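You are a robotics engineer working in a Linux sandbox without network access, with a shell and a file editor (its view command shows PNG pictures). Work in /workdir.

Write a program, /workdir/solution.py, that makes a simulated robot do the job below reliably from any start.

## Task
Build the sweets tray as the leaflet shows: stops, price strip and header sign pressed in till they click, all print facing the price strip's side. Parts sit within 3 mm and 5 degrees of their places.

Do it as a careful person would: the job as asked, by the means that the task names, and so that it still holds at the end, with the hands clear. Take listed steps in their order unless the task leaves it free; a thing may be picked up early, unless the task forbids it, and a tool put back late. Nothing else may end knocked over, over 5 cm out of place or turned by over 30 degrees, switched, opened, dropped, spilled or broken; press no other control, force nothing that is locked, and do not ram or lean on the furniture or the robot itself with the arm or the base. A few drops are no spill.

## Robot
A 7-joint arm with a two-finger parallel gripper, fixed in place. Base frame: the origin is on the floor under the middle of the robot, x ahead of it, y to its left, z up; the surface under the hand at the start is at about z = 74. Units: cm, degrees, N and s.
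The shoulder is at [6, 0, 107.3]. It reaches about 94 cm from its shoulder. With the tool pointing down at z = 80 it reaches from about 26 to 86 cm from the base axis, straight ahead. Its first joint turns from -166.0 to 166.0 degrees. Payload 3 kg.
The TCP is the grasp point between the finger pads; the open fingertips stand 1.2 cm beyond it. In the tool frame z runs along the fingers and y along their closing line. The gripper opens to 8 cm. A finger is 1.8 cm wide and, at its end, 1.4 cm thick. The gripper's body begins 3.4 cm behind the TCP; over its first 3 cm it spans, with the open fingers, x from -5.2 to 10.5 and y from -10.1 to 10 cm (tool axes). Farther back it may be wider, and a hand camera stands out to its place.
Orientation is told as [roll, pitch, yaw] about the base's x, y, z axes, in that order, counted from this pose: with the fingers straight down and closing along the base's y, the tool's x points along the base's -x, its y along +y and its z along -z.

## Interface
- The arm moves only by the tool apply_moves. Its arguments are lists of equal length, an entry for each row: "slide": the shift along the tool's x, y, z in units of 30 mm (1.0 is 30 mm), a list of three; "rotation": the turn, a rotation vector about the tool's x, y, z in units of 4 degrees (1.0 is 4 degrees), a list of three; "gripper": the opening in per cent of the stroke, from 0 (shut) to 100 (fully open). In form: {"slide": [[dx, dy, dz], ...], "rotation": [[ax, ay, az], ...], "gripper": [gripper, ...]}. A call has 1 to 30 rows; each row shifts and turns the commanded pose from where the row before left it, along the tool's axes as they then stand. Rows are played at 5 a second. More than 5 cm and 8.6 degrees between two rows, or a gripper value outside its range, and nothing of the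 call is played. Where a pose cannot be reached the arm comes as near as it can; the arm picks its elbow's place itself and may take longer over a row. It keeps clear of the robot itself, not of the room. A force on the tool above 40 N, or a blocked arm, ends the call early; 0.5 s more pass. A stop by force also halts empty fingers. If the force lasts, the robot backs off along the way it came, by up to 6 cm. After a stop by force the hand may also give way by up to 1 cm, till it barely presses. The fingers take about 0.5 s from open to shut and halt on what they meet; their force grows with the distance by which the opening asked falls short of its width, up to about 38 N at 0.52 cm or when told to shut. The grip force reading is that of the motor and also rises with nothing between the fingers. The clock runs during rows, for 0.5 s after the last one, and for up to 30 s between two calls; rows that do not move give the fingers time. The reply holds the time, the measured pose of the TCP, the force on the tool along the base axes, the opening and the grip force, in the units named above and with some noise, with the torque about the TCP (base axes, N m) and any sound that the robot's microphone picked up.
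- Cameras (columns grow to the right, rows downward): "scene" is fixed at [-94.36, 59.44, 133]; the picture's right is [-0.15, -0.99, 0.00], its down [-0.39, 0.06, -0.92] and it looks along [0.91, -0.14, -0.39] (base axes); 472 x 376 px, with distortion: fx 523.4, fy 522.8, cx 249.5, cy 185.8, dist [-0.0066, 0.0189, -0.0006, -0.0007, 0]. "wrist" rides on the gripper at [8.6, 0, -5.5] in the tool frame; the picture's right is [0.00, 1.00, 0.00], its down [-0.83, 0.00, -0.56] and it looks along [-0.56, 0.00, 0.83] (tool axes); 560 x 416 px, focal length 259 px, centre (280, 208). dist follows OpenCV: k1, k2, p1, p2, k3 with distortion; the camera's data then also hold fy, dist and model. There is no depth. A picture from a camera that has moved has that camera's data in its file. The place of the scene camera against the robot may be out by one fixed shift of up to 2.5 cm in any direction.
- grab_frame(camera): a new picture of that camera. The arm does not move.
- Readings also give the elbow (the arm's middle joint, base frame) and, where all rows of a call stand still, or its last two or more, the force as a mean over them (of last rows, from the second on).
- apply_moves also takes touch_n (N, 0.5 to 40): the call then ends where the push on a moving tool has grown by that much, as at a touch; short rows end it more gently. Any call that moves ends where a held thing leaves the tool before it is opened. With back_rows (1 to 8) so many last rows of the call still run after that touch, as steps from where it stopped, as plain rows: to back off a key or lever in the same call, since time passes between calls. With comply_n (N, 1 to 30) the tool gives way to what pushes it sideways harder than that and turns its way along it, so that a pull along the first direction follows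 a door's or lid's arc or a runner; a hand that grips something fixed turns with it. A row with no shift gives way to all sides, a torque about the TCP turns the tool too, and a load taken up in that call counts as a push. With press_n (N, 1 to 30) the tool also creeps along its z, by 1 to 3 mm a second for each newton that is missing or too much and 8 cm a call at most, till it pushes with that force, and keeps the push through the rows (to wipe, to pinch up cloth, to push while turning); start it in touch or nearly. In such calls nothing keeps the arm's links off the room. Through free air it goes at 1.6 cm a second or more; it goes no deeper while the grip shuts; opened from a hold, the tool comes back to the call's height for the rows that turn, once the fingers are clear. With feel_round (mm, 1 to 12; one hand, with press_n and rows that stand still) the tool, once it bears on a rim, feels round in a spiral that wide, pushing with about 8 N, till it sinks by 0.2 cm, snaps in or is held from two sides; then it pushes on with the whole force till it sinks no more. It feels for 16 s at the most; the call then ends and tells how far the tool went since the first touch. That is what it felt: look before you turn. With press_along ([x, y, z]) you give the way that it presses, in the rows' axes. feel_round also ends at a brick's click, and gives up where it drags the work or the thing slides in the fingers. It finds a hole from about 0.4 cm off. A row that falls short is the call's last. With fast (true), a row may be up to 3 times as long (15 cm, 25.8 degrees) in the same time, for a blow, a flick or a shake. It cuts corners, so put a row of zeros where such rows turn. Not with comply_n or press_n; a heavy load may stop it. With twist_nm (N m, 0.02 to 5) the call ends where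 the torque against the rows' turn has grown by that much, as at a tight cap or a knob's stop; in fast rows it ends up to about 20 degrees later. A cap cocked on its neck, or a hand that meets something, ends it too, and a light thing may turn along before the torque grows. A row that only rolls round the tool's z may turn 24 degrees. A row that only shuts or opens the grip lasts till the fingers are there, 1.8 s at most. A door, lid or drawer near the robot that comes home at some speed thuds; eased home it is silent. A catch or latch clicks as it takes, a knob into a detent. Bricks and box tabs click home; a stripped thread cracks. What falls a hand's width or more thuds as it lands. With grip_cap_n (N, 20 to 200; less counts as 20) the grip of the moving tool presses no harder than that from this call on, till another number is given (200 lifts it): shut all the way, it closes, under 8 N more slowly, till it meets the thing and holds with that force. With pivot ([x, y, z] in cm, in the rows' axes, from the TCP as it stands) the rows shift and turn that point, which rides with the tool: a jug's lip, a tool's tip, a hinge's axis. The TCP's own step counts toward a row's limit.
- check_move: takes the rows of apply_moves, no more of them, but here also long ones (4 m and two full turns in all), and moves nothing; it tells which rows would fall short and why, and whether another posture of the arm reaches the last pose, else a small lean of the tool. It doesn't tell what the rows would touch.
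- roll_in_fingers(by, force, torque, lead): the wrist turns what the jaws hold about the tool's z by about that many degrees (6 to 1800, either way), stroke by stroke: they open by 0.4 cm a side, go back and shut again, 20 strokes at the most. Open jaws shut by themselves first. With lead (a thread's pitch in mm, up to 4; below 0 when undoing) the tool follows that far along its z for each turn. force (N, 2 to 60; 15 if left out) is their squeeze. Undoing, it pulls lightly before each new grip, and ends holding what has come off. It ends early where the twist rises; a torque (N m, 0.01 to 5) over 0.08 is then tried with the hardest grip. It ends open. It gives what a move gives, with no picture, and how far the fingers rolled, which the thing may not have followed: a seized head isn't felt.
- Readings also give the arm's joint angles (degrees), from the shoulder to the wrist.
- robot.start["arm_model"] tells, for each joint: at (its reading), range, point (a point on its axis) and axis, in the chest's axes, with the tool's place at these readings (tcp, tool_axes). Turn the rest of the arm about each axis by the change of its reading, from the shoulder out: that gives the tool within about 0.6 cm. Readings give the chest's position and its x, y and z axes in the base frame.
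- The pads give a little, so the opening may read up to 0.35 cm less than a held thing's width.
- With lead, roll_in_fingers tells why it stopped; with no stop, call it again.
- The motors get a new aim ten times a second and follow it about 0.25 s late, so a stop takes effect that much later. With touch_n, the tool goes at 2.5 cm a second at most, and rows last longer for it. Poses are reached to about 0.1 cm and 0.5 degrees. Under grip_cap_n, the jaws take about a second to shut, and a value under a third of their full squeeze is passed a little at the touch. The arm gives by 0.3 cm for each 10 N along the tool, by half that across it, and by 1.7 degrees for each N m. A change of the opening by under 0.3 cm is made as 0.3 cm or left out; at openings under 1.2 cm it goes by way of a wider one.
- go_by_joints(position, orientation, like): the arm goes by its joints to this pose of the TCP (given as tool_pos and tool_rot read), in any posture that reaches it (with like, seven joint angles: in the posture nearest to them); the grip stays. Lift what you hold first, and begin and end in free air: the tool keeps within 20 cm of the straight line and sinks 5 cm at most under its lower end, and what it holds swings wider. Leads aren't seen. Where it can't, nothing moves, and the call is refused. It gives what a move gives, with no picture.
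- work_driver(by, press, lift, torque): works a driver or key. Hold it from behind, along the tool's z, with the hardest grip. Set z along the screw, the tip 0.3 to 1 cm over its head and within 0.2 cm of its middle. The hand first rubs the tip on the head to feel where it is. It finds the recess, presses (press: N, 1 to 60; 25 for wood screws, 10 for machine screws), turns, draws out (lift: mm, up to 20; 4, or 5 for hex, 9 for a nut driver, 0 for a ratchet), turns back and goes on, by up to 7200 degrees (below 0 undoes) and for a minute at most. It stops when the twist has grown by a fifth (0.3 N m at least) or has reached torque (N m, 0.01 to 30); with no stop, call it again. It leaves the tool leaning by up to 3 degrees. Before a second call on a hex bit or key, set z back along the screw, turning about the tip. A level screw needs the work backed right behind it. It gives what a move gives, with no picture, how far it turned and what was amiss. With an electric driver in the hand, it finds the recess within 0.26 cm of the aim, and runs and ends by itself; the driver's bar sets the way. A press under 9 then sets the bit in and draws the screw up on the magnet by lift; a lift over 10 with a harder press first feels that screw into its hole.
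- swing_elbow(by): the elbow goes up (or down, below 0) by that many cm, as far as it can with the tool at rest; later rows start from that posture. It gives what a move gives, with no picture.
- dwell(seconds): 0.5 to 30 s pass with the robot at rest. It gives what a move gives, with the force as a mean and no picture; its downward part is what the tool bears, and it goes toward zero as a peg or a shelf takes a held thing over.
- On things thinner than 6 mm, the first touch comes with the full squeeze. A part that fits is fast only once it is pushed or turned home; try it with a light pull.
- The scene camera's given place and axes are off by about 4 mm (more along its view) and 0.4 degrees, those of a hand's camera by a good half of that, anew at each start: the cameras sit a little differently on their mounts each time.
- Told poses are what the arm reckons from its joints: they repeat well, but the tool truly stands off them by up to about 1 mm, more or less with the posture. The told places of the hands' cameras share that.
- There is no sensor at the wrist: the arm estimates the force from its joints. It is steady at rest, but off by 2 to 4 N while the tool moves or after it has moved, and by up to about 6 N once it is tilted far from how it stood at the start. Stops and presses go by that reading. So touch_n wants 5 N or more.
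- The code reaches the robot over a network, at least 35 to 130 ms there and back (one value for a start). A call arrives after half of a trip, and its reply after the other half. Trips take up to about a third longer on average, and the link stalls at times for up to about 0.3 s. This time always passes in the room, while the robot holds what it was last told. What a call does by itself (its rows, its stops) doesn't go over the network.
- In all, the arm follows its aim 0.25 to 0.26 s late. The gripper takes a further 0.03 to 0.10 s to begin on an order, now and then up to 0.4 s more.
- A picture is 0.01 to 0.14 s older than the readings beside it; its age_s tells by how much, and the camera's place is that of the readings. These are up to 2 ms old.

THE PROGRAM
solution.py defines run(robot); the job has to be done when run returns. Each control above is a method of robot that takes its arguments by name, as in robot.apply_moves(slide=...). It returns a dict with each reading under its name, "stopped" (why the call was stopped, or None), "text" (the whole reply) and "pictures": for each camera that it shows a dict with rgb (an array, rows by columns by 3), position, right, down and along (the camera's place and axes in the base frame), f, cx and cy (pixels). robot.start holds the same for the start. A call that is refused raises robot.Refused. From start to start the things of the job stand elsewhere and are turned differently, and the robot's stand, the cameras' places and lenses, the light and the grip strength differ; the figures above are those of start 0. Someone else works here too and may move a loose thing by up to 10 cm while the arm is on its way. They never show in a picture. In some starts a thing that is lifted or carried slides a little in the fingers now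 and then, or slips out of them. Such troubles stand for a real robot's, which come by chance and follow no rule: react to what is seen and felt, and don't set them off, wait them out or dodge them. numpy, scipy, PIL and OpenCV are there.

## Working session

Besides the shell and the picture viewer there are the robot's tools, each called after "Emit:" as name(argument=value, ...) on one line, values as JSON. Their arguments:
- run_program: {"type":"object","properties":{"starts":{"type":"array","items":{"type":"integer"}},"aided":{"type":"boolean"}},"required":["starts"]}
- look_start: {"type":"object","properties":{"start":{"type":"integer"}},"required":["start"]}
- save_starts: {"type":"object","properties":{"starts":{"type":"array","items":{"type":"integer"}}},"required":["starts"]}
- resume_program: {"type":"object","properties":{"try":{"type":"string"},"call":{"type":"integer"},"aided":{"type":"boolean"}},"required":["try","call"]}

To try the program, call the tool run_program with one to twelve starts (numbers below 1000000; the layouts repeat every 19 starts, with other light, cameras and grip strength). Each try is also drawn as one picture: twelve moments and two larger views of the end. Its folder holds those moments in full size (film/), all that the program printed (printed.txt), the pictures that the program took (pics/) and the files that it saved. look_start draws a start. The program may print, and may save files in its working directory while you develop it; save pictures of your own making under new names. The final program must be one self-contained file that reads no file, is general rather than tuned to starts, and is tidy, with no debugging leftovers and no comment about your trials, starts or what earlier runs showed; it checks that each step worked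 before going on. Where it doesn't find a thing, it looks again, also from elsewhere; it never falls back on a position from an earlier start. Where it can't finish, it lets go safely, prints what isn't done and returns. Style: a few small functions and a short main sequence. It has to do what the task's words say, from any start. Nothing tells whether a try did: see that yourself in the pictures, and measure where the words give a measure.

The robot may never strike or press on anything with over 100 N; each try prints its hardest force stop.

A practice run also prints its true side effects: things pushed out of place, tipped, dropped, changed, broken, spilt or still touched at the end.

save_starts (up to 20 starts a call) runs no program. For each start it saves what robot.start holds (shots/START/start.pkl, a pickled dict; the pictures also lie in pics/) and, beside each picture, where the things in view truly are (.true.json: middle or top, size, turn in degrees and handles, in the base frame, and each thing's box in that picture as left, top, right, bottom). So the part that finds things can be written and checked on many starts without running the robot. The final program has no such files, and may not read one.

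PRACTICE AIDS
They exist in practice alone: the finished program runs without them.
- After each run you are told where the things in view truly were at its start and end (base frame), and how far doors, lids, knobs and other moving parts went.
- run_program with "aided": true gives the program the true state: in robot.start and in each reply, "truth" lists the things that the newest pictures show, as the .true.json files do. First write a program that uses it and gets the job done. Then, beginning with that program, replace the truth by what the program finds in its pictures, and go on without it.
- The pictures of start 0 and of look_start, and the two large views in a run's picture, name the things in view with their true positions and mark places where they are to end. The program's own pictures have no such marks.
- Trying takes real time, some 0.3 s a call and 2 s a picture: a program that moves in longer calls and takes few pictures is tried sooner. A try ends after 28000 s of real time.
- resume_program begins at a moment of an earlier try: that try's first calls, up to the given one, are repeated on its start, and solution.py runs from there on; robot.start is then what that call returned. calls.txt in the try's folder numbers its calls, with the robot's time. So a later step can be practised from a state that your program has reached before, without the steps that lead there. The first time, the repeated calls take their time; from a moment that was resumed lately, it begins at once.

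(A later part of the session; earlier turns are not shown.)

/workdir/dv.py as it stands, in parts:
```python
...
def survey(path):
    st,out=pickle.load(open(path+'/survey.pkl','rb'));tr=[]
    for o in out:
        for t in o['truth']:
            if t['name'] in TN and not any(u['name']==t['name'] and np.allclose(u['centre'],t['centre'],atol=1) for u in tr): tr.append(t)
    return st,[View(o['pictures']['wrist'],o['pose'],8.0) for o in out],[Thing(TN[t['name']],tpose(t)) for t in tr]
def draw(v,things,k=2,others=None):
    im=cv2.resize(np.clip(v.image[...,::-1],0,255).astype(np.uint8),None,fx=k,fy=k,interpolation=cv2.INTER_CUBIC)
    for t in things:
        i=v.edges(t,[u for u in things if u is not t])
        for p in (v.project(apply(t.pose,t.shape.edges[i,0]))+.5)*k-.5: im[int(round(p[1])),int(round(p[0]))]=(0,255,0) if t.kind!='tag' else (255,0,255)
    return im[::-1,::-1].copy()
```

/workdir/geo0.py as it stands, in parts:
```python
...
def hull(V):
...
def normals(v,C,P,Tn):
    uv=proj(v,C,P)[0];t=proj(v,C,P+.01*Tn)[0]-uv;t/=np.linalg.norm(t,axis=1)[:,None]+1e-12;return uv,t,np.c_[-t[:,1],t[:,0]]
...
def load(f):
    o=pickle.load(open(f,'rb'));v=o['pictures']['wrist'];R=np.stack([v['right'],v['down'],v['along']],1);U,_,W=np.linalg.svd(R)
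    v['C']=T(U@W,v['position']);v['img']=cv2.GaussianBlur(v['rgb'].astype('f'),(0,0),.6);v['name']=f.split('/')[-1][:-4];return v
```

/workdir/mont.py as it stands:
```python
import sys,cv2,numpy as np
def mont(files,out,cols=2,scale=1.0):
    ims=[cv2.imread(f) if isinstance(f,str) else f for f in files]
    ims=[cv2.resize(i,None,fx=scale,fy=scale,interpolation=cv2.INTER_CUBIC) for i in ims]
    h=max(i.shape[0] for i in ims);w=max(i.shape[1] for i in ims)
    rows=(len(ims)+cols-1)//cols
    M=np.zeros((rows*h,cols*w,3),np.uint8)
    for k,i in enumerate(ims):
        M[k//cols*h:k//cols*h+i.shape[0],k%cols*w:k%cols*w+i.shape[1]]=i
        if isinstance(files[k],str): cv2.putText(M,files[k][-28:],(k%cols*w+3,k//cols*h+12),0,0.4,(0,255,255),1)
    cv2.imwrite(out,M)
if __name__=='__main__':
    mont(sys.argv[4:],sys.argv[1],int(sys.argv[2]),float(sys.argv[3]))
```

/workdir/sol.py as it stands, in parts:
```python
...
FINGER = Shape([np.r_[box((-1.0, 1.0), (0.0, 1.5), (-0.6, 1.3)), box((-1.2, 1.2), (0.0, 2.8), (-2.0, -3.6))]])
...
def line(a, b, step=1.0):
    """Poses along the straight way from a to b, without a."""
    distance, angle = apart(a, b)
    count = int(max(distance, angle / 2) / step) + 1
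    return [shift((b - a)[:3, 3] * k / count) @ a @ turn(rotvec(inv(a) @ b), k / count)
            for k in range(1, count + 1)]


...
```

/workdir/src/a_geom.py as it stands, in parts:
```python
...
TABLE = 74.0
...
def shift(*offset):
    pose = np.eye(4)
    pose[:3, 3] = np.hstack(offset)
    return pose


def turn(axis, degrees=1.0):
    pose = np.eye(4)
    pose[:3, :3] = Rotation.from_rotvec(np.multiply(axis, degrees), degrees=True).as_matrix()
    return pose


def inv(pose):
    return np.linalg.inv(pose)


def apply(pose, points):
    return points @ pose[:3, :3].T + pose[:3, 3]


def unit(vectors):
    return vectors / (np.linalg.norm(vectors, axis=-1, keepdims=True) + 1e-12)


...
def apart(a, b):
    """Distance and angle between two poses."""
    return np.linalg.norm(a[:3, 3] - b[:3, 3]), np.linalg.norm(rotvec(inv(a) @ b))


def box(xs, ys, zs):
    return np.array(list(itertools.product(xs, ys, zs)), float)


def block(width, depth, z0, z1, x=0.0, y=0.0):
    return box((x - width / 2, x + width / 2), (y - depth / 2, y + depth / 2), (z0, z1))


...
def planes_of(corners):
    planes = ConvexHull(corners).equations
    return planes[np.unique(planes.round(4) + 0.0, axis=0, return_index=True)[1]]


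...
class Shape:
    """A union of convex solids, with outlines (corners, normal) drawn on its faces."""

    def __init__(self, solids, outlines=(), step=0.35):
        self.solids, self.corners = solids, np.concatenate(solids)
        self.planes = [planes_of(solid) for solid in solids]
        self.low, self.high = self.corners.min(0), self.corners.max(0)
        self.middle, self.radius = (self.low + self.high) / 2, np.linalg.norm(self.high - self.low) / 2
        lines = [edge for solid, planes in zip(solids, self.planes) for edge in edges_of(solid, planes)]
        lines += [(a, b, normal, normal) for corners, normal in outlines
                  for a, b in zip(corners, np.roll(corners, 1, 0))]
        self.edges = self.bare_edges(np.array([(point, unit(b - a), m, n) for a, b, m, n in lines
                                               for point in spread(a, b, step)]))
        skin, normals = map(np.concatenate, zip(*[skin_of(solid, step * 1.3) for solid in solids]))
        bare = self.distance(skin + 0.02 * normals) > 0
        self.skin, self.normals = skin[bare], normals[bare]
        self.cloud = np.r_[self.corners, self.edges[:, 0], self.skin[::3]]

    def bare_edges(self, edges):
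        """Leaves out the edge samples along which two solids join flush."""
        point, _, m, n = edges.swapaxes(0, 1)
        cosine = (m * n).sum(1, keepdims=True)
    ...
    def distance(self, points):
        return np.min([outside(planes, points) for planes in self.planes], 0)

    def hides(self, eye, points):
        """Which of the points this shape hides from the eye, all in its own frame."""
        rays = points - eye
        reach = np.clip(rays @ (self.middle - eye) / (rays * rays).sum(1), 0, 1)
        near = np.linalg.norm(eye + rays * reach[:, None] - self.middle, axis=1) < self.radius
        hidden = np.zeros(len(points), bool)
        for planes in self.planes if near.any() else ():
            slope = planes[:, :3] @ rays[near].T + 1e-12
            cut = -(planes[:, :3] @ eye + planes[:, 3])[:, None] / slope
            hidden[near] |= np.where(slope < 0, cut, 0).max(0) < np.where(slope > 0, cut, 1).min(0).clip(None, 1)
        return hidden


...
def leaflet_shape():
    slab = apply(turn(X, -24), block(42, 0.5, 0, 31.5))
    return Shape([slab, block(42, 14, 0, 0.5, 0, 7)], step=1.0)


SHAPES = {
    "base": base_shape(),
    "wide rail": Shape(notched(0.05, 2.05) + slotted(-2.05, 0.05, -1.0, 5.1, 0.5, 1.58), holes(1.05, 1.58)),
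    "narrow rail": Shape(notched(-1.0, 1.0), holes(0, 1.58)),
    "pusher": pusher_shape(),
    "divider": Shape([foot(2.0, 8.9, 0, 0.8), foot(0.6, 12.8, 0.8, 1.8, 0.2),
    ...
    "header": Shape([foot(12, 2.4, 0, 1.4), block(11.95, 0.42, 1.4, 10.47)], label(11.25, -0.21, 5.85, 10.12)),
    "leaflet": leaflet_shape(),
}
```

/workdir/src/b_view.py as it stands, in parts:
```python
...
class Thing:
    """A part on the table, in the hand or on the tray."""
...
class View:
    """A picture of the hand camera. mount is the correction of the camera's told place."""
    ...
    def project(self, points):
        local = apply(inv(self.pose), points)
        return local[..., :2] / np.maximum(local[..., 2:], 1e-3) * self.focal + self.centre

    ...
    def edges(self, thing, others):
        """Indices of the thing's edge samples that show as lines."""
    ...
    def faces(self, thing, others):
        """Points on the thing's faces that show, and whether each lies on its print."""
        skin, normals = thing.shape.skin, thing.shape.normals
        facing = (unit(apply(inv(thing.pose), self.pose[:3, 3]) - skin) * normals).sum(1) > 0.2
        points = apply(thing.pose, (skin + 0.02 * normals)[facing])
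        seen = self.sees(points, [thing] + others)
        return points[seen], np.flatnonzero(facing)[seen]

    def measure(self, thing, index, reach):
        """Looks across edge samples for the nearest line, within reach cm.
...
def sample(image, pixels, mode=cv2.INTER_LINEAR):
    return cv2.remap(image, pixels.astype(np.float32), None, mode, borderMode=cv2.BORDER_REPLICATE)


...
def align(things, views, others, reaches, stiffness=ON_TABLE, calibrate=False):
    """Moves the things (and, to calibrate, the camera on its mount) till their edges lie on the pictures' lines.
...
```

View /workdir/v/a.png

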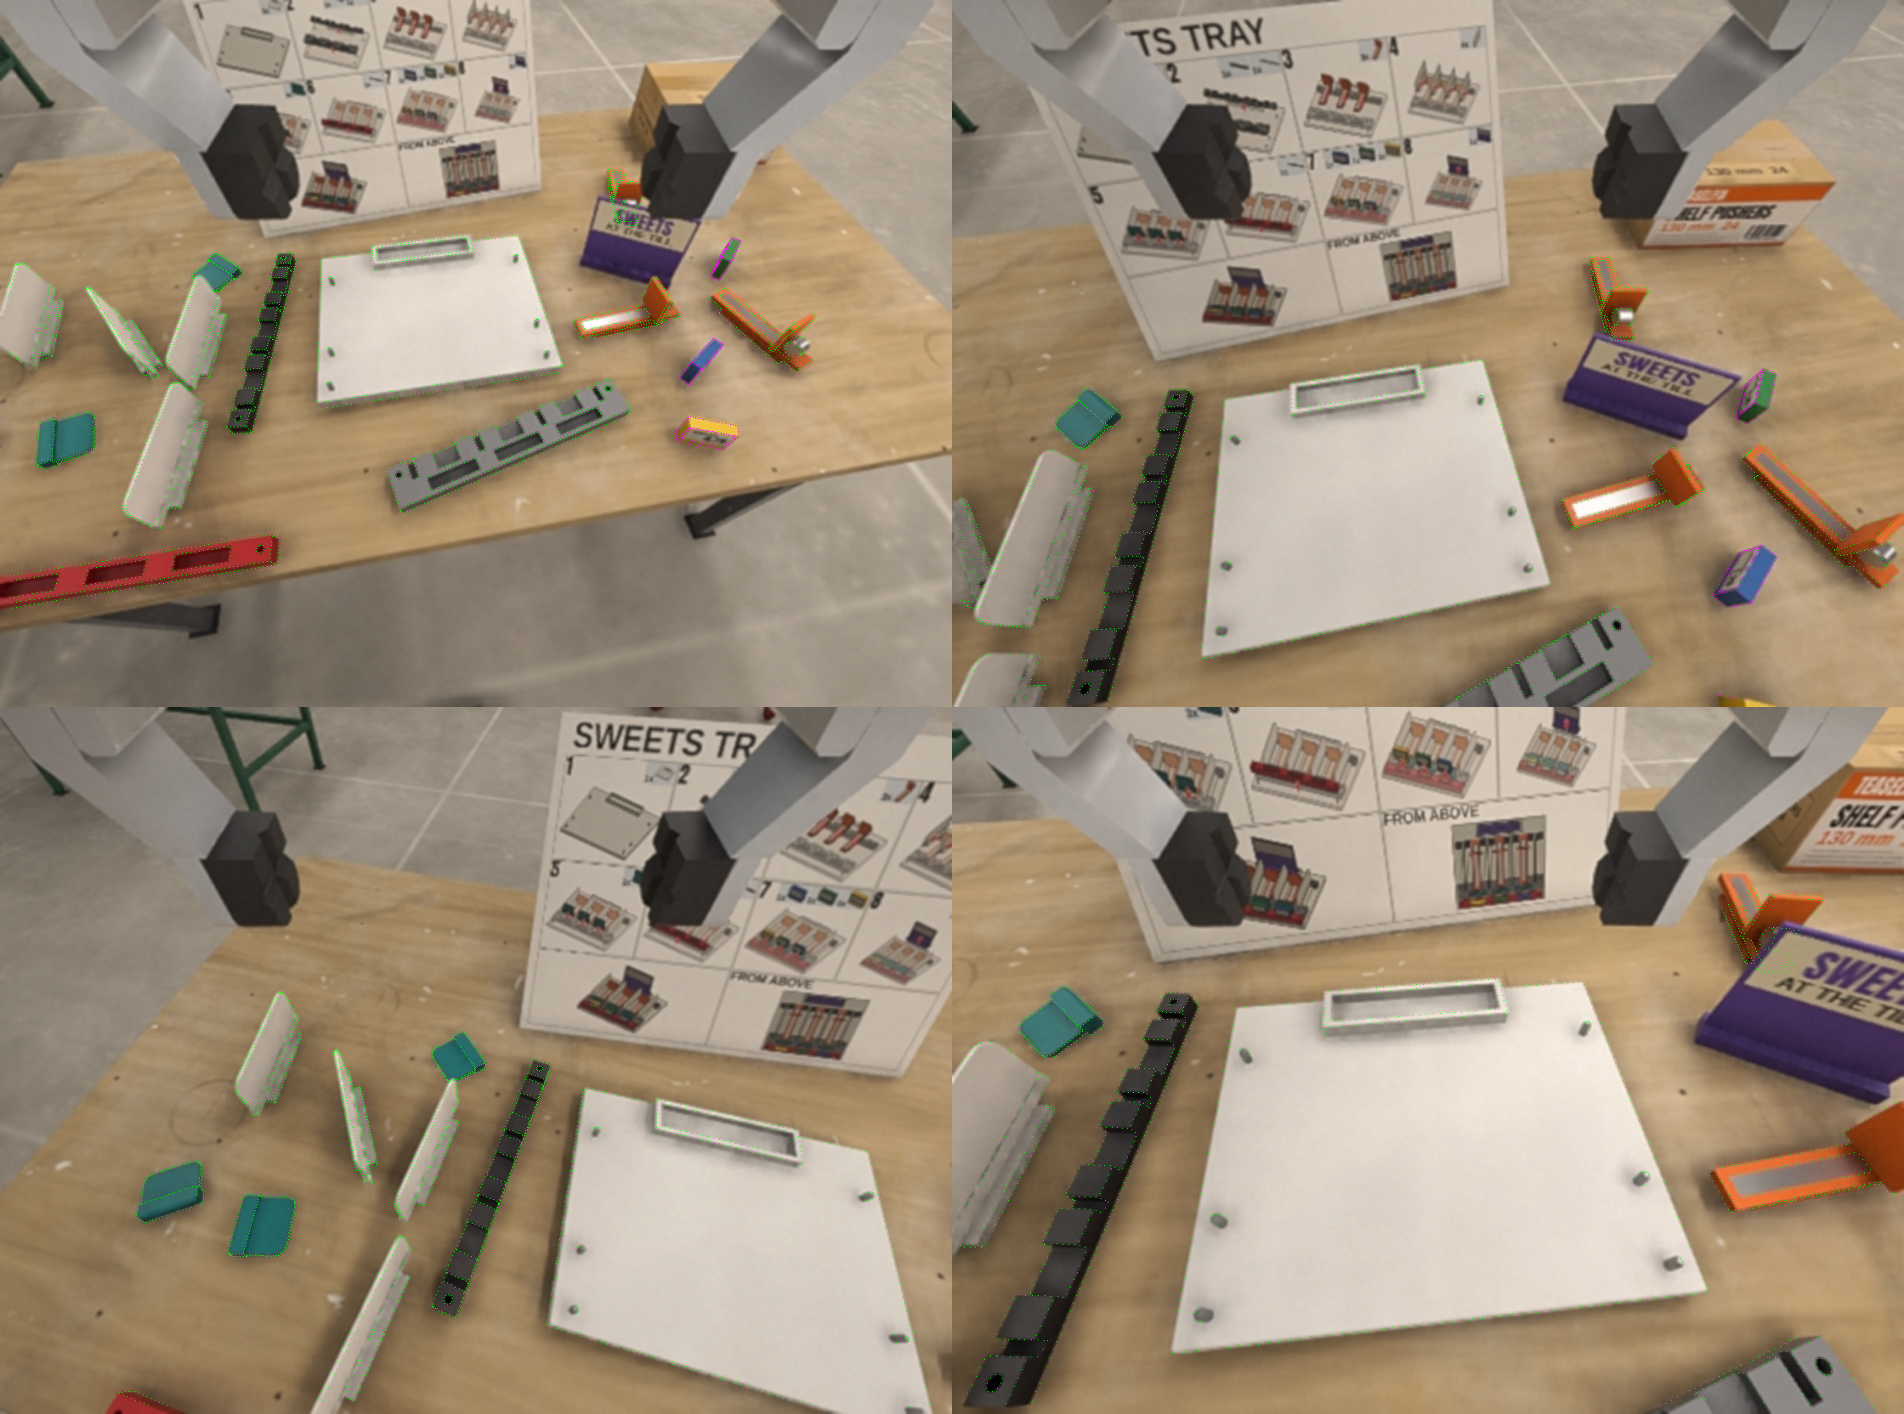

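```bash
cd /workdir && python - <<'E'
from dv import *
np.set_printoptions(precision=2,suppress=True,linewidth=170)
res=pickle.load(open('truthfit.pkl','rb'))
def feat(c): 
    l=np.log(c+8);return np.stack([l[...,0]-l[...,1],l[...,2]-l[...,1],l.mean(-1)],-1)
S={}
for s in res:
    st,V,T=survey(f'runs/007_start{s}');View.mount=res[s][0];T=[Thing(*x) for x in res[s][1]]
    W=[];F=[]
    for v in V:
        f=feat(v.image[:280]);m=(f[...,0]>.08)&(f[...,0]<.36)&(f[...,1]<-.25)&(f[...,1]>-.65)
        W.append(np.median(f[m],0) if m.mean()>.1 else [np.nan]*3);F.append(np.median(feat(v.image[345:365,105:125]),(0,1)))
    W=np.array(W);w=np.nanmedian(W,0);print(s,w,'lum',W[:,2]-w[2],'finger',np.median(F,0)-w)
    for v,wv in zip(V,W):
        f=feat(v.image)-w
        if np.isfinite(wv[0]):
            g=feat(v.image[:280]);m=(g[...,0]>.08)&(g[...,0]<.36)&(g[...,1]<-.25)&(g[...,1]>-.65);S.setdefault('wood',[]).append(f[:280][m][::200])
        for t in T:
            P,i=v.faces(t,[u for u in T if u is not t])
            if t.kind=='tag': P=P[t.shape.normals[i,1]>-.9]
            if len(P)>10:
                c=sample(f,v.project(P)[None])[0];n=t.name
                if n=='tag':
                    m=np.median(c,0);n='yellow' if m[0]>-.2 else 'blue' if m[1]>.5 else 'green'
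                S.setdefault(n,[]).append(c[::3])
for n,c in S.items():
    c=np.concatenate(c);print(f'{n:12}',*[np.percentile(c[:,k],[2,10,50,90,98]) for k in range(3)])
im=np.full((900,1800,3),255,np.uint8)
col={'wood':(60,140,200),'base':(200,200,200),'narrow rail':(0,0,0),'wide rail':(110,110,110),'divider':(255,0,255),'pusher':(0,120,255),'yellow':(0,220,220),'blue':(255,0,0),'green':(0,180,0),'stop':(180,180,0),'strip':(0,0,255)}
for n,c in S.items():
    c=np.concatenate(c);c=c[np.random.permutation(len(c))[:2500]]
    for a,b,l in c:
        cv2.circle(im,(int(450+a*300),int(600-b*300)),1,col[n],-1);cv2.circle(im,(int(1300+b*400),int(200-l*400)),1,col[n],-1)
for k in np.arange(-2,2,.5):
    cv2.line(im,(int(450+k*300),0),(int(450+k*300),900),(0,0,0) if k==0 else (220,220,220));cv2.line(im,(0,int(600-k*300)),(900,int(600-k*300)),(0,0,0) if k==0 else (220,220,220))
    if abs(k)<=1: cv2.line(im,(int(1300+k*400),0),(int(1300+k*400),900),(0,0,0) if k==0 else (220,220,220))
    cv2.line(im,(900,int(200-k*400)),(1800,int(200-k*400)),(0,0,0) if k==0 else (220,220,220))
cv2.imwrite('v/a.png',cv2.resize(im,None,fx=.8,fy=.8,interpolation=cv2.INTER_AREA))
E
```

```text
0 [ 0.17 -0.28  4.87] lum [ 0.03 -0.01  0.08  0.08  0.15   nan   nan  0.03  0.01  0.04 -0.09 -0.05 -0.14 -0.11 -0.06 -0.2 ] finger [-0.17  0.28 -0.03]
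3 [ 0.18 -0.32  4.99] lum [ 0.09  0.05  0.03 -0.09  0.05 -0.   -0.   -0.03  0.01  0.06  0.02   nan  0.   -0.1  -0.07 -0.08] finger [-0.15  0.27 -0.09]
7 [ 0.17 -0.3   4.75] lum [ 0.   -0.    0.04  0.16  0.09   nan   nan  0.1   0.21 -0.02 -0.04  0.01 -0.01 -0.05 -0.08 -0.01] finger [-0.16  0.29 -0.08]
8 [ 0.18 -0.3   4.65] lum [-0.05 -0.05 -0.02  0.03  0.    0.07  0.04  0.02  0.07 -0.01  0.02 -0.    0.03 -0.08 -0.1  -0.01] finger [-0.17  0.28  0.04]
11 [ 0.18 -0.3   4.66] lum [-0.02 -0.   -0.01  0.    0.18   nan   nan  0.24  0.08  0.05 -0.08  0.01 -0.05  0.01 -0.02 -0.03] finger [-0.18  0.29 -0.15]
13 [ 0.18 -0.3   4.9 ] lum [ 0.14 -0.06 -0.06  0.06 -0.04  0.02  0.   -0.05 -0.    0.03  0.16   nan  0.06  0.01 -0.01 -0.11] finger [-0.15  0.28  0.02]
15 [ 0.14 -0.26  4.59] lum [  nan   nan   nan   nan   nan   nan   nan   nan  0.07   nan   nan   nan   nan -0.07   nan   nan] finger [-0.17  0.29  0.02]
wood         [-0.03 -0.02 -0.    0.02  0.03] [-0.04 -0.02 -0.    0.04  0.05] [-0.51 -0.27 -0.01  0.15  0.25]
base         [-0.15 -0.15 -0.14 -0.13 -0.09] [0.19 0.24 0.25 0.26 0.27] [-0.23  0.17  0.45  0.56  0.64]
narrow rail  [-0.16 -0.14 -0.11 -0.    0.04] [-0.02  0.04  0.25  0.3   0.32] [-1.77 -1.49 -0.83 -0.48 -0.34]
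wide rail    [-0.18 -0.17 -0.15 -0.08 -0.03] [0.1  0.18 0.28 0.3  0.31] [-1.14 -0.86 -0.34  0.03  0.13]
divider      [-0.13 -0.13 -0.11 -0.08 -0.05] [0.12 0.17 0.21 0.23 0.24] [-0.34 -0.17  0.13  0.36  0.45]
pusher       [-0.15 -0.07  0.39  0.63  0.68] [-0.83 -0.69 -0.17  0.25  0.29] [-1.26 -0.99 -0.35  0.25  0.69]
blue         [-0.62 -0.57 -0.4  -0.12 -0.05] [0.2  0.33 0.63 0.72 0.76] [-1.   -0.9  -0.56 -0.07  0.08]
stop         [-1.23 -1.16 -0.8  -0.34 -0.17] [0.09 0.15 0.28 0.3  0.31] [-0.95 -0.68 -0.4  -0.2  -0.1 ]
yellow       [-0.06  0.01  0.04  0.12  0.13] [-1.6  -1.4  -0.72 -0.29 -0.1 ] [-0.85 -0.72 -0.24  0.23  0.31]
green        [-0.85 -0.76 -0.58 -0.23 -0.12] [-0.36 -0.33 -0.19 -0.06  0.  ] [-1.17 -1.07 -0.66 -0.15 -0.02]
strip        [0.27 0.49 0.92 1.25 1.49] [0.02 0.06 0.28 0.32 0.35] [-1.6  -1.31 -0.78 -0.44 -0.29]
```

View /workdir/v/a.png

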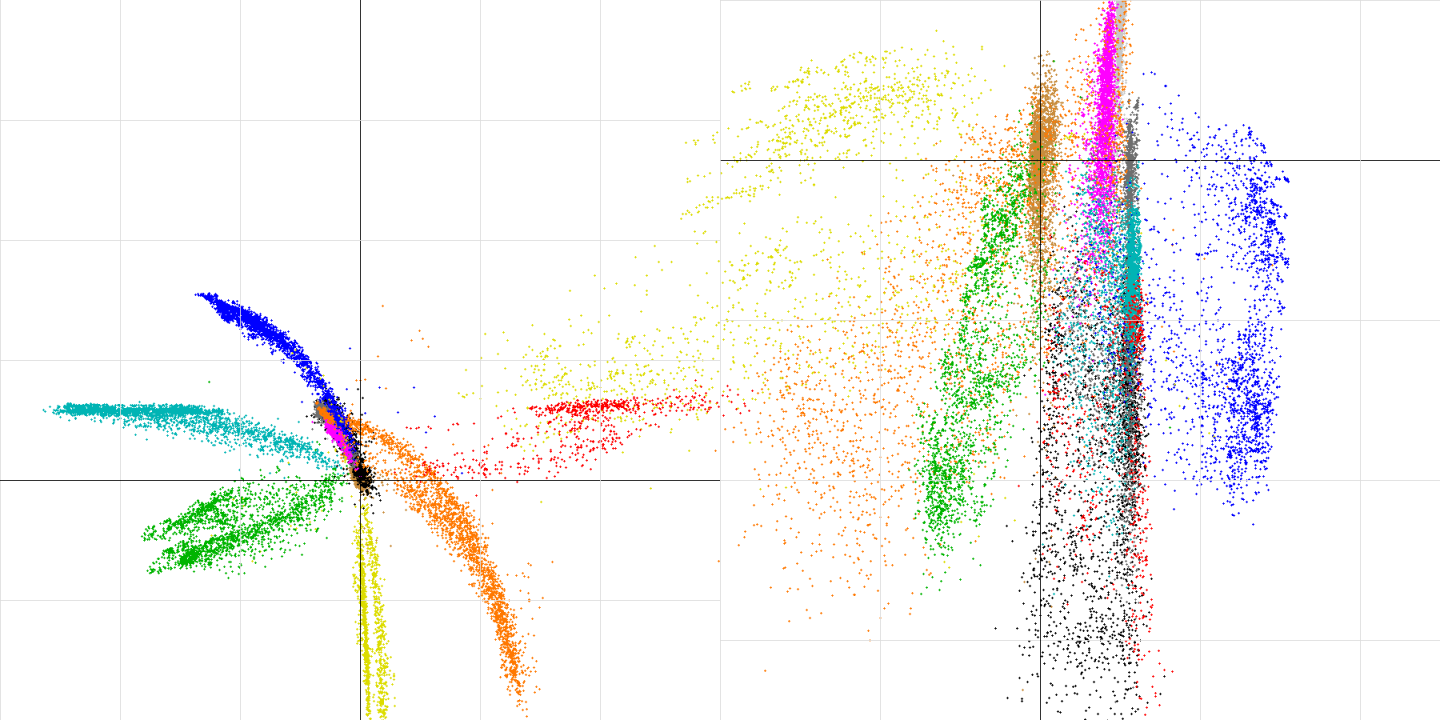

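```bash
cd /workdir && python - <<'E'
import re
s=open('src/a_geom.py').read()
s=s.replace('''    """A union of convex solids, with outlines (corners, normal) drawn on its faces."""

    def __init__(self, solids, outlines=(), step=0.35):''','''    """A union of convex solids, with outlines (corners, normal) of holes and prints on its faces."""

    def __init__(self, solids, outlines=(), step=0.35):''')
s=s.replace('''        self.cloud = np.r_[self.corners, self.edges[:, 0], self.skin[::3]]
''','''        self.cloud = np.r_[self.corners, self.edges[:, 0], self.skin[::3]]
        self.printed = np.zeros(len(self.skin), bool)
        for corners, _ in outlines:
            self.printed |= ((self.skin > corners.min(0) - 0.01) & (self.skin < corners.max(0) + 0.01)).all(1)
''')
s=s.replace('''    def hides(self, eye, points):''','''    def rests(self):
        """The poses in which it can stand or lie on z = 0, upright first."""
        hulls = [ConvexHull(solid) for solid in self.solids]
        centre = np.average([hull.points.mean(0) for hull in hulls], 0, [hull.volume for hull in hulls])
        planes, poses = planes_of(self.corners), []
        for plane in planes[np.argsort(planes[:, 2])]:
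            pose = np.eye(4)
            pose[:3, :3] = Rotation.align_vectors([-Z], [plane[:3]])[0].as_matrix()
            pose = shift(0, 0, -plane[3]) @ pose
            corners, above = apply(pose, self.corners), apply(pose, centre)
            stand = ConvexHull(corners[corners[:, 2] < 1e-3, :2]).equations
            if -(stand @ np.r_[above[:2], 1]).max() > 0.11 * above[2]:
                poses.append(shift(-apply(pose, self.middle)[:2], 0) @ pose)
        return poses

    def hides(self, eye, points):''')
s=s.replace('''    "leaflet": leaflet_shape(),
''','''    "leaflet": leaflet_shape(),
    "carton": Shape([block(16, 12, 0, 10, 0, 6)], step=0.8),
''')
open('src/a_geom.py','w').write(s)
E
cat > src/b_wfind.py <<'E'

# ---------------------------------------------------------------- finding things

# Hues as (log red/green, log blue/green) against the table top, and the brightness bands of the greys.
HUES = [("wood", 0, 0), ("plain", -0.12, 0.22), ("blue", -0.35, 0.58), ("teal", -0.65, 0.27),
        ("green", -0.45, -0.14), ("green", -0.8, -0.28), ("yellow", 0.05, -0.5), ("yellow", 0.08, -1.2),
        ("orange", 0.32, -0.06), ("orange", 0.5, -0.45), ("orange", 0.68, -0.9), ("red", 0.7, 0.25),
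        ("red", 1.2, 0.3), ("purple", 0.12, 0.8)]
GREYS = {"white": (-0.3, 9), "grey": (-1.1, 0.2), "black": (-9, -0.35)}
PAINTS = {"base": "white", "leaflet": "white", "header": "purple", "strip": "red", "narrow rail": "black",
          "wide rail": "grey", "pusher": "orange", "carton": "orange", "stop": "teal", "yellow tag": "yellow",
          "green tag": "green", "blue tag": "blue", "divider": "white"}
COUNTS = {"pusher": 3, "stop": 3, "divider": 4}
# Where a thing shows its paint, if not all over.
PATCHES = {"leaflet": Shape([block(42, 3, 0, 0.5, 0, 1.5)], step=0.8), "carton": Shape([block(15, 0.4, 6.5, 9)])}
CELL, CORNER, GRID = 0.5, np.array([-30.0, -90.0]), (300, 400)


def tints(image):
    logs = np.log(image.clip(0) + 8)
    return np.stack([logs[..., 0] - logs[..., 1], logs[..., 2] - logs[..., 1], logs.mean(-1)], -1)


def table_tint(views):
    """The tint of the wooden top, against which all colours are judged."""
    pixels, tint = np.concatenate([tints(view.image[::4, ::4]).reshape(-1, 3) for view in views]), [0.17, -0.3]
    for _ in range(4):
        tint = np.median(pixels[np.linalg.norm(pixels[:, :2] - tint[:2], axis=1) < 0.1], 0)
    return tint


def sort_paints(view, wood):
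    """A mask of the picture for each paint."""
    red, blue, light = np.moveaxis(tints(view.image) - wood, -1, 0)
    nearest = np.argmin([(red - a) ** 2 + (blue - b) ** 2 for _, a, b in HUES], 0)
    masks = {name: np.isin(nearest, [k for k, hue in enumerate(HUES) if hue[0] == name]) for name, _, _ in HUES}
    masks.update({name: masks["plain"] & (light > low) & (light < high) for name, (low, high) in GREYS.items()})
    masks["black"] |= masks["wood"] & (light < -0.9)
    return masks


def covered(view, shapes_and_poses):
    """A mask of what these shapes cover in the picture."""
    mask = np.zeros(view.image.shape[:2], np.uint8)
    for shape, pose in shapes_and_poses:
        for solid in shape.solids:
            outline = cv2.convexHull(view.project(apply(pose, solid)).clip(-9000, 9000).astype(np.float32))
            cv2.fillConvexPoly(mask, outline.round().astype(np.int32), 1)
    return cv2.dilate(mask, np.ones((3, 3))) > 0


def votes(views, paint, known, heights):
    """For each cell over the table, the share of the pictures in which it lies before that paint."""
    tally = np.zeros((len(heights), *GRID, 2), np.float32)
    for view in views:
        taken = covered(view, [(FINGER, pose) for pose in view.fingers]
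                        + [(t.shape, t.pose) for t in known if PAINTS[t.name] == paint])
        hit = view.paints[paint] & ~taken
        counts = np.dstack([hit, hit | ~(taken | covered(view, [(t.shape, t.pose) for t in known]))]).astype(np.float32)
        lens = np.c_[[view.focal, 0, 0], [0, view.focal, 0], np.r_[view.centre, 1]] @ inv(view.pose)[:3]
        for layer, height in zip(tally, heights):
            plane = np.array([[0, CELL, CORNER[0]], [CELL, 0, CORNER[1]], [0, 0, TABLE + height], [0, 0, 1]])
            layer += cv2.warpPerspective(counts, lens @ plane, GRID[::-1], flags=cv2.INTER_LINEAR | cv2.WARP_INVERSE_MAP)
    return tally[..., 0] / (tally[..., 1] + 0.4)


def table_top(views):
    """A mask of the cells that lie on the table."""
    wood = cv2.morphologyEx((votes(views, "wood", [], [0])[0] > 0.55).astype(np.uint8), cv2.MORPH_OPEN, np.ones((7, 7)))
    outline = max(cv2.findContours(wood, cv2.RETR_EXTERNAL, cv2.CHAIN_APPROX_SIMPLE)[0], key=cv2.contourArea)
    return cv2.fillConvexPoly(np.zeros(GRID, np.uint8), cv2.convexHull(outline), 1) > 0


def stencil(shape, rest):
    """Points of a resting shape that should show its paint, points round it that should not, and their weights."""
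    random = np.random.default_rng(0)
    inner = apply(rest, (shape.skin - 0.12 * shape.normals)[~shape.printed])
    outer = shape.skin + 0.9 * shape.normals
    outer = apply(rest, outer[(shape.distance(outer) > 0.7) & (np.abs(shape.normals @ rest[2, :3]) < 0.5)])
    return np.r_[random.choice(inner, 120), random.choice(outer, 120)], np.repeat([1.0, -0.8], 120) / 120


def rate(volume, points, weights, cells, yaws):
    """How well the stencil matches at each yaw in each of the cells."""
    layer = (points[:, 2] / CELL).astype(int).clip(0, len(volume) - 1)
    scores = []
    for yaw in yaws:
        x, y = (apply(turn(Z, yaw), points)[:, :2] / CELL).round().astype(int).T
        index = (cells @ [GRID[1], 1])[:, None] + (layer * GRID[0] + x) * GRID[1] + y
        scores.append(volume.take(index, mode="clip") @ weights)
    return np.array(scores)


def guesses(volume, shape, rest, area):
    """The best place for a resting shape in the votes, as (score, pose) for up to four ways round."""
    points, weights = stencil(shape, rest)
    stride = 1 if shape.radius < 15 else 2
    cells = np.argwhere((area & (cv2.dilate(volume.max(0), np.ones((3, 3))) > 0.4))[::stride, ::stride]) * stride
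    if not len(cells):
        return []
    best = cells[rate(volume, points[::2], weights[::2], cells, range(0, 360, 10)).max(0).argmax()]
    cells, yaws = best + box(range(-4, 5), range(-4, 5), [0])[:, :2].astype(int), np.arange(0, 360, 2)
    scores = rate(volume, points, weights, cells, yaws)
    left, found = scores.max(1), []
    while len(found) < 4 and left.max() > 0.6 * scores.max() > 0:
        k = left.argmax()
        found.append((left[k], shift(CORNER + CELL * cells[scores[k].argmax()], TABLE) @ turn(Z, yaws[k]) @ rest))
        left[np.abs((yaws - yaws[k] + 180) % 360 - 180) < 60] = -1
    return found


def evidence(thing, views, others):
    """How much of the thing shows, and the shares of its faces and edges that the pictures bear out.

    The edges are judged for each of the thing's axes apart, and the worst counts.
    """
    painted, lines, shown = [np.zeros(0)], np.zeros((2, 3)), 0
    for view in views:
        index = view.edges(thing, others)
        points, faces = view.faces(thing, others)
        if len(index) > 3 and len(faces) > 3:
            column, row = view.project(points).round().astype(int).T
            painted.append(view.paints[PAINTS[thing.name]][row, column] != thing.shape.printed[faces])
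            _, slope, offset, contrast = view.measure(thing, index, 0.25)
            slack = np.maximum(0.8, 0.08 * np.linalg.norm(slope, axis=1))
            match = (contrast / 10).clip(0, 1) * np.exp(-0.5 * (offset / slack) ** 2)
            lines += np.array([match, np.ones(len(match))]) @ (unit(slope) @ thing.pose[:3, :3]) ** 2
            shown += len(index) / len(thing.shape.edges)
    painted = np.concatenate(painted)
    return shown, painted.sum() / (len(painted) + 1), (lines[0] / (lines[1] + 1)).min()


def detect(name, views, known, area, rests):
    """Looks for a thing of that name that is not among the known ones; gives the best match and its evidence."""
    blank = Thing(name, np.eye(4))
    patch = PATCHES.get(name, blank.shape)
    top = max(apply(rest, patch.corners)[:, 2].max() for rest in rests)
    volume = votes(views, PAINTS[name], known, np.arange(CELL / 2, min(top, 10.5), CELL))
    found = sorted((guess for rest in rests for guess in guesses(volume, patch, rest, area)), key=lambda g: -g[0])
    results = []
    for score, pose in found[:12]:
        thing = Thing(name, pose)
        near = sorted(views, key=lambda view: -len(view.edges(thing, known)) / np.linalg.norm(view.pose[:3, 3] - thing.middle))[:5]
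        align([thing], near, known, [0.9, 0.7, 0.5, 0.4, 0.3, 0.2])
        results.append((thing, evidence(thing, near, known), score))
    return sorted(results, key=lambda result: -result[1][1] - result[1][2])

E
cat > tdet.py <<'E'
from dv import *
np.set_printoptions(precision=2,suppress=True,linewidth=170)
res=pickle.load(open('truthfit.pkl','rb'));ims=[];R={}
RESTS={k:s.rests() for k,s in SHAPES.items()}
for s in map(int,sys.argv[1:]):
    st,V,T=survey(f'runs/007_start{s}');View.mount=np.eye(4);t0=time.time();VA=V;V=V[:12]
    w=table_tint(V)
    for v in VA: v.paints=sort_paints(v,w)
    area=table_top(V);known=[];print('start',s,w)
    for n in PAINTS:
        for _ in range(COUNTS.get(n,1)):
            k=Thing(n,np.eye(4)).kind
            rests=[np.eye(4)]+([r for r in RESTS[k] if abs(r[2,1])>.9][:1] if k=='stop' else [])
            r=detect(n,V,known,area,rests)
            if not r: print(n,'none');continue
            t,e,sc=r[0];known.append(t)
            c=[u for u in T if u.kind==k];u=min(c,key=lambda u:np.linalg.norm(u.middle-t.middle)) if c else t
            d=np.linalg.norm(u.middle-t.middle);a=apart(u.pose,t.pose)[1]
            if k in('divider','stop','strip','narrow rail'): a=min(a,apart(u.pose@turn(Z,180),t.pose)[1])
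            alt=[x for x in r if apart(x[0].pose,t.pose)[1]>20 and(k not in('divider','stop','strip','narrow rail') or apart(x[0].pose@turn(Z,180),t.pose)[1]>20)]
            bad=d>.5 or a>3;mg=e[1]+e[2]-sum(alt[0][1][1:]) if alt else 9
            if bad or mg<.15 or e[1]<.7 or e[2]<.45: print(f'  {n:12} {sc:.2f}',np.array(e),f'margin {mg:.2f} err {d:.2f} {a:.1f}','BAD' if bad else '')
    print('  t',round(time.time()-t0,1));R[s]=[(t.name,t.pose) for t in known]
    ims.append(draw(max(V,key=lambda v:len(v.edges(known[7+2],known))+len(v.edges(known[1],known))),known))
mont(ims[:4],'v/a.png',2,.85);pickle.dump(R,open('det.pkl','wb'))
print({k:[r[2,:3].round(2).tolist() for r in v] for k,v in RESTS.items() if k not in('base','leaflet','carton')})
E
python tdet.py 13 0 3 15 7 8 11
```

```text
start 13 [ 0.17 -0.3   4.92]
  base         0.56 [2.74 0.91 0.24] margin 0.07 err 2.57 0.1 BAD
  carton       0.30 [2.38 0.11 0.37] margin 0.07 err 0.00 0.0 
  blue tag     0.54 [2.44 0.73 0.33] margin 0.29 err 0.20 0.2 
  divider      0.34 [2.23 0.35 0.39] margin 9.00 err 73.17 19.6 BAD
  divider      0.54 [2.59 0.92 0.24] margin 9.00 err 20.04 83.4 BAD
  t 7.4
start 0 [ 0.15 -0.26  4.91]
  leaflet      0.36 [1.12 0.79 0.13] margin 0.13 err 0.00 0.0 
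  carton       0.40 [2.22 0.01 0.15] margin 0.05 err 0.00 0.0 
  stop         0.86 [0.27 0.83 0.71] margin 0.02 err 0.48 0.9 
  stop         0.83 [2.17 0.89 0.45] margin 0.10 err 0.39 0.9 
  stop         0.77 [1.79 0.85 0.5 ] margin 0.14 err 0.42 0.9 
  yellow tag   0.47 [3.2  0.8  0.59] margin 0.34 err 0.38 3.1 BAD
  blue tag     0.60 [1.98 0.73 0.3 ] margin 0.32 err 0.26 2.7 
  divider      0.46 [1.38 0.96 0.09] margin 9.00 err 36.82 17.5 BAD
  divider      0.44 [1.5  0.26 0.3 ] margin 9.00 err 44.48 1.9 BAD
  t 7.1
start 3 [ 0.18 -0.32  5.01]
  leaflet      0.42 [1.01 0.76 0.18] margin 0.20 err 0.00 0.0 
  carton       0.32 [2.6  0.11 0.38] margin 0.07 err 0.00 0.0 
  divider      0.44 [1.28 0.96 0.1 ] margin 9.00 err 26.34 71.7 BAD
  divider      0.46 [1.86 0.33 0.34] margin 9.00 err 45.91 20.1 BAD
  divider      0.35 [1.57 0.54 0.39] margin 9.00 err 39.25 22.6 BAD
  t 7.4
start 15 [ 0.14 -0.23  4.71]
  leaflet      0.36 [1.04 0.79 0.42] margin 0.36 err 0.00 0.0 
  carton       0.29 [1.93 0.1  0.3 ] margin 0.04 err 0.00 0.0 
  divider      0.49 [1.84 0.91 0.14] margin 9.00 err 77.66 2.9 BAD
  divider      0.35 [1.72 0.73 0.18] margin 0.27 err 5.29 66.6 BAD
  divider      0.37 [2.24 0.6  0.23] margin 9.00 err 7.31 58.4 BAD
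  t 7.6
start 7 [ 0.16 -0.29  4.79]
  leaflet      0.53 [1.04 0.8  0.19] margin 0.17 err 0.00 0.0 
  header       0.14 [0.84 0.39 0.4 ] margin 0.15 err 0.00 0.0 
  pusher       0.27 [0.51 0.31 0.4 ] margin 0.04 err 43.63 6.2 BAD
  pusher       0.27 [1.42 0.28 0.39] margin 0.15 err 76.54 59.5 BAD
  pusher       0.20 [0.27 0.11 0.57] margin 0.06 err 42.99 101.9 BAD
  carton       0.13 [2.07 0.02 0.36] margin 0.01 err 0.00 0.0 
  stop         0.65 [2.92 0.81 0.73] margin 0.06 err 0.21 0.2 
  yellow tag   0.03 [2.87 0.46 0.3 ] margin 0.15 err 31.58 123.9 BAD
  green tag    0.20 [0. 0. 0.] margin 0.00 err 54.83 66.0 BAD
  blue tag     0.21 [0. 0. 0.] margin 0.00 err 52.80 62.0 BAD
  divider      0.36 [2.7  0.56 0.31] margin 0.11 err 6.59 35.4 BAD
  divider      0.38 [2.33 0.6  0.31] margin 0.24 err 7.19 44.8 BAD
  t 6.9
start 8 [ 0.18 -0.29  4.67]
  base         0.31 [2.55 0.61 0.15] margin 0.00 err 9.94 174.3 BAD
  leaflet      0.37 [1.67 0.85 0.31] margin 0.38 err 0.00 0.0 
strip none
  narrow rail  0.43 [3.19 0.59 0.34] margin 9.00 err 9.21 0.6 BAD
  wide rail    0.50 [3.1  0.59 0.32] margin 0.06 err 9.81 0.3 BAD
  pusher       0.44 [2.36 0.77 0.56] margin 0.35 err 0.54 1.2 BAD
  pusher       0.43 [2.29 0.86 0.58] margin 0.44 err 0.52 1.1 BAD
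  carton       0.31 [2.82 0.12 0.27] margin 0.05 err 0.00 0.0 
stop none
stop none
stop none
  divider      0.41 [1.44 0.21 0.29] margin 9.00 err 73.08 4.4 BAD
  divider      0.41 [1.7  0.2  0.32] margin 9.00 err 50.66 18.2 BAD
  divider      0.23 [1.51 0.38 0.36] margin 0.28 err 72.78 57.0 BAD
  divider      0.27 [0.94 0.11 0.21] margin 0.04 err 59.64 25.0 BAD
  t 5.7
start 11 [ 0.17 -0.29  4.69]
  leaflet      0.45 [1.15 0.82 0.22] margin 0.19 err 0.00 0.0 
  carton       0.19 [3.11 0.01 0.28] margin 0.02 err 0.00 0.0 
  divider      0.46 [0. 0. 0.] margin 9.00 err 6.18 18.0 BAD
  divider      0.42 [0.45 0.89 0.62] margin 9.00 err 0.43 5.0 BAD
  divider      0.42 [1.79 0.24 0.31] margin 9.00 err 23.24 85.4 BAD
  t 8.0
{'wide rail': [[0.0, 0.0, 1.0], [0.0, 1.0, 0.0], [0.0, -1.0, 0.0], [-0.0, 0.0, -1.0]], 'narrow rail': [[0.0, 0.0, 1.0], [0.0, 1.0, 0.0], [0.0, -1.0, 0.0], [-0.0, 0.0, -1.0]], 'pusher': [[0.0, 0.0, 1.0], [-0.88, 0.0, 0.48], [0.88, 0.0, 0.48], [0.0, -0.79, -0.61], [0.0, 0.41, -0.91]], 'divider': [[0.0, 0.0, 1.0], [-0.99, 0.0, -0.16], [0.99, 0.0, -0.16]], 'stop': [[0.0, 0.0, 1.0], [-1.0, 0.0, 0.0], [1.0, 0.0, 0.0], [0.0, 0.99, -0.13], [0.0, -0.99, -0.13]], 'strip': [[0.0, 0.0, 1.0], [0.0, 1.0, 0.0], [0.0, -1.0, 0.0], [-0.0, 0.0, -1.0]], 'tag': [[0.0, 0.0, 1.0], [0.0, 1.0, 0.0], [0.0, -1.0, 0.0], [1.0, 0.0, 0.0], [-1.0, 0.0, 0.0], [-0.0, 0.0, -1.0]], 'header': [[0.0, 0.0, 1.0], [-1.0, 0.0, -0.0], [1.0, 0.0, -0.0], [0.0, 0.99, -0.11], [0.0, -0.99, -0.11]]}
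```

View /workdir/v/a.png

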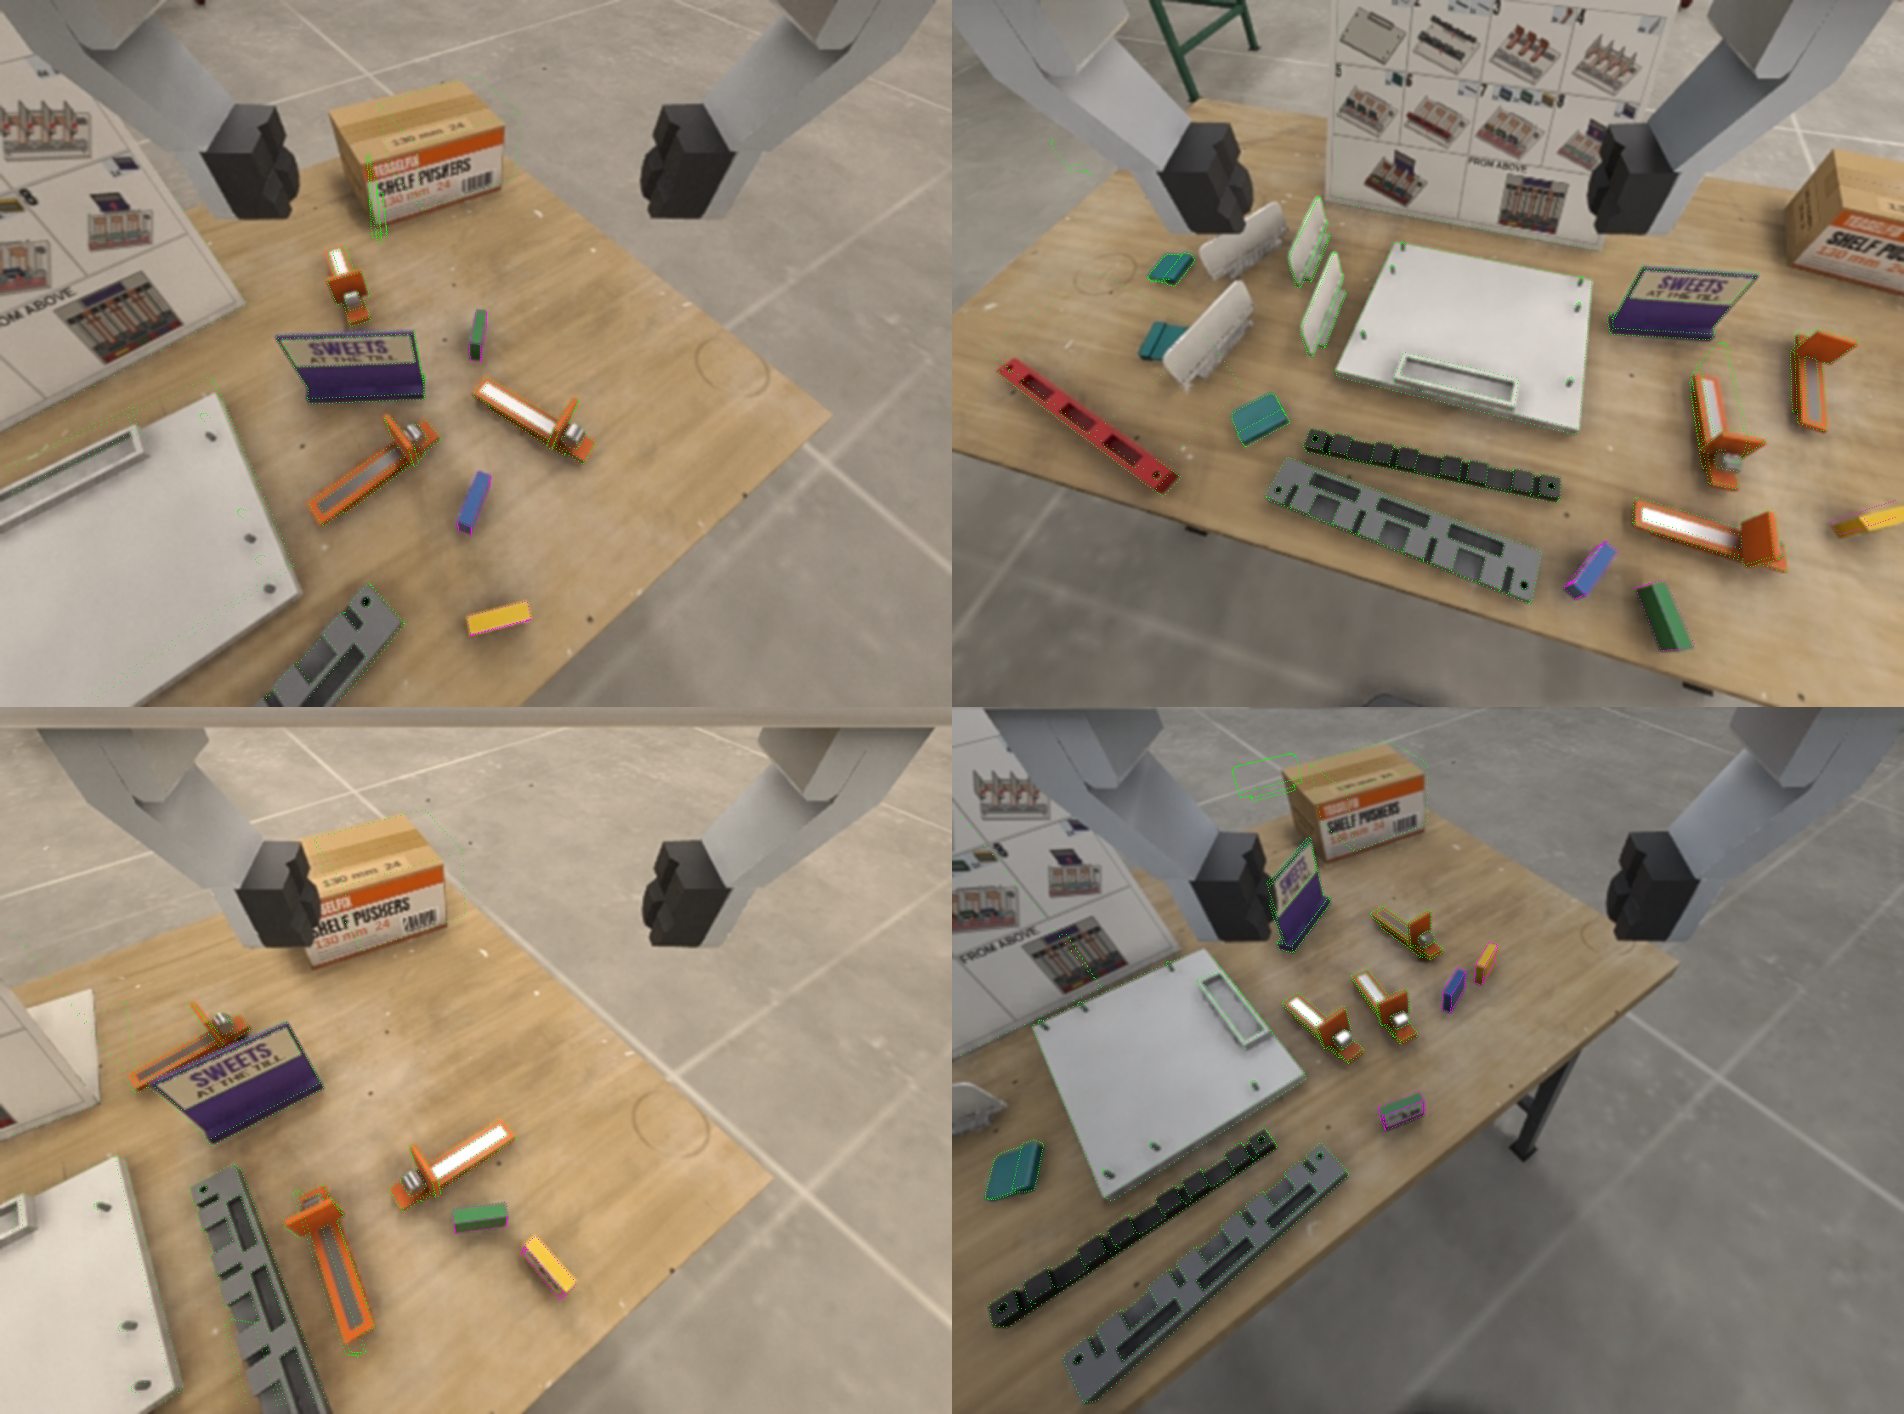

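```bash
cd /workdir && python - <<'E'
s=open('src/b_wfind.py').read()
s=s.replace('''    outline = max(cv2.findContours(wood, cv2.RETR_EXTERNAL, cv2.CHAIN_APPROX_SIMPLE)[0], key=cv2.contourArea)
    return cv2.fillConvexPoly(np.zeros(GRID, np.uint8), cv2.convexHull(outline), 1) > 0
''','''    outlines = [c for c in cv2.findContours(wood, cv2.RETR_EXTERNAL, cv2.CHAIN_APPROX_SIMPLE)[0] if cv2.contourArea(c) > 600]
    return cv2.fillConvexPoly(np.zeros(GRID, np.uint8), cv2.convexHull(np.concatenate(outlines)), 1) > 0
''')
open('src/b_wfind.py','w').write(s)
E
python - <<'E'
from dv import *
D=pickle.load(open('det.pkl','rb'));ims=[]
for s in(13,0,8):
    st,V,T=survey(f'runs/007_start{s}');V=V[:12];w=table_tint(V)
    for v in V: v.paints=sort_paints(v,w)
    area=table_top(V);kn=[Thing(*x) for x in D[s] if x[0] not in('divider',)]
    a=votes(V,'white',[],[1.75])[0];b=votes(V,'white',kn,[.25,2.25,4.25])
    for m in(np.dstack([a]*3),np.dstack(b)):
        m=(m*255).astype(np.uint8).copy();cv2.drawContours(m,cv2.findContours(area.astype(np.uint8),0,1)[0],-1,(0,255,0),1);ims.append(m[::-1,::-1][:270,:260].copy())
    
mont(ims,'v/a.png',3,2.2)
E
```

```text
(no output)
```

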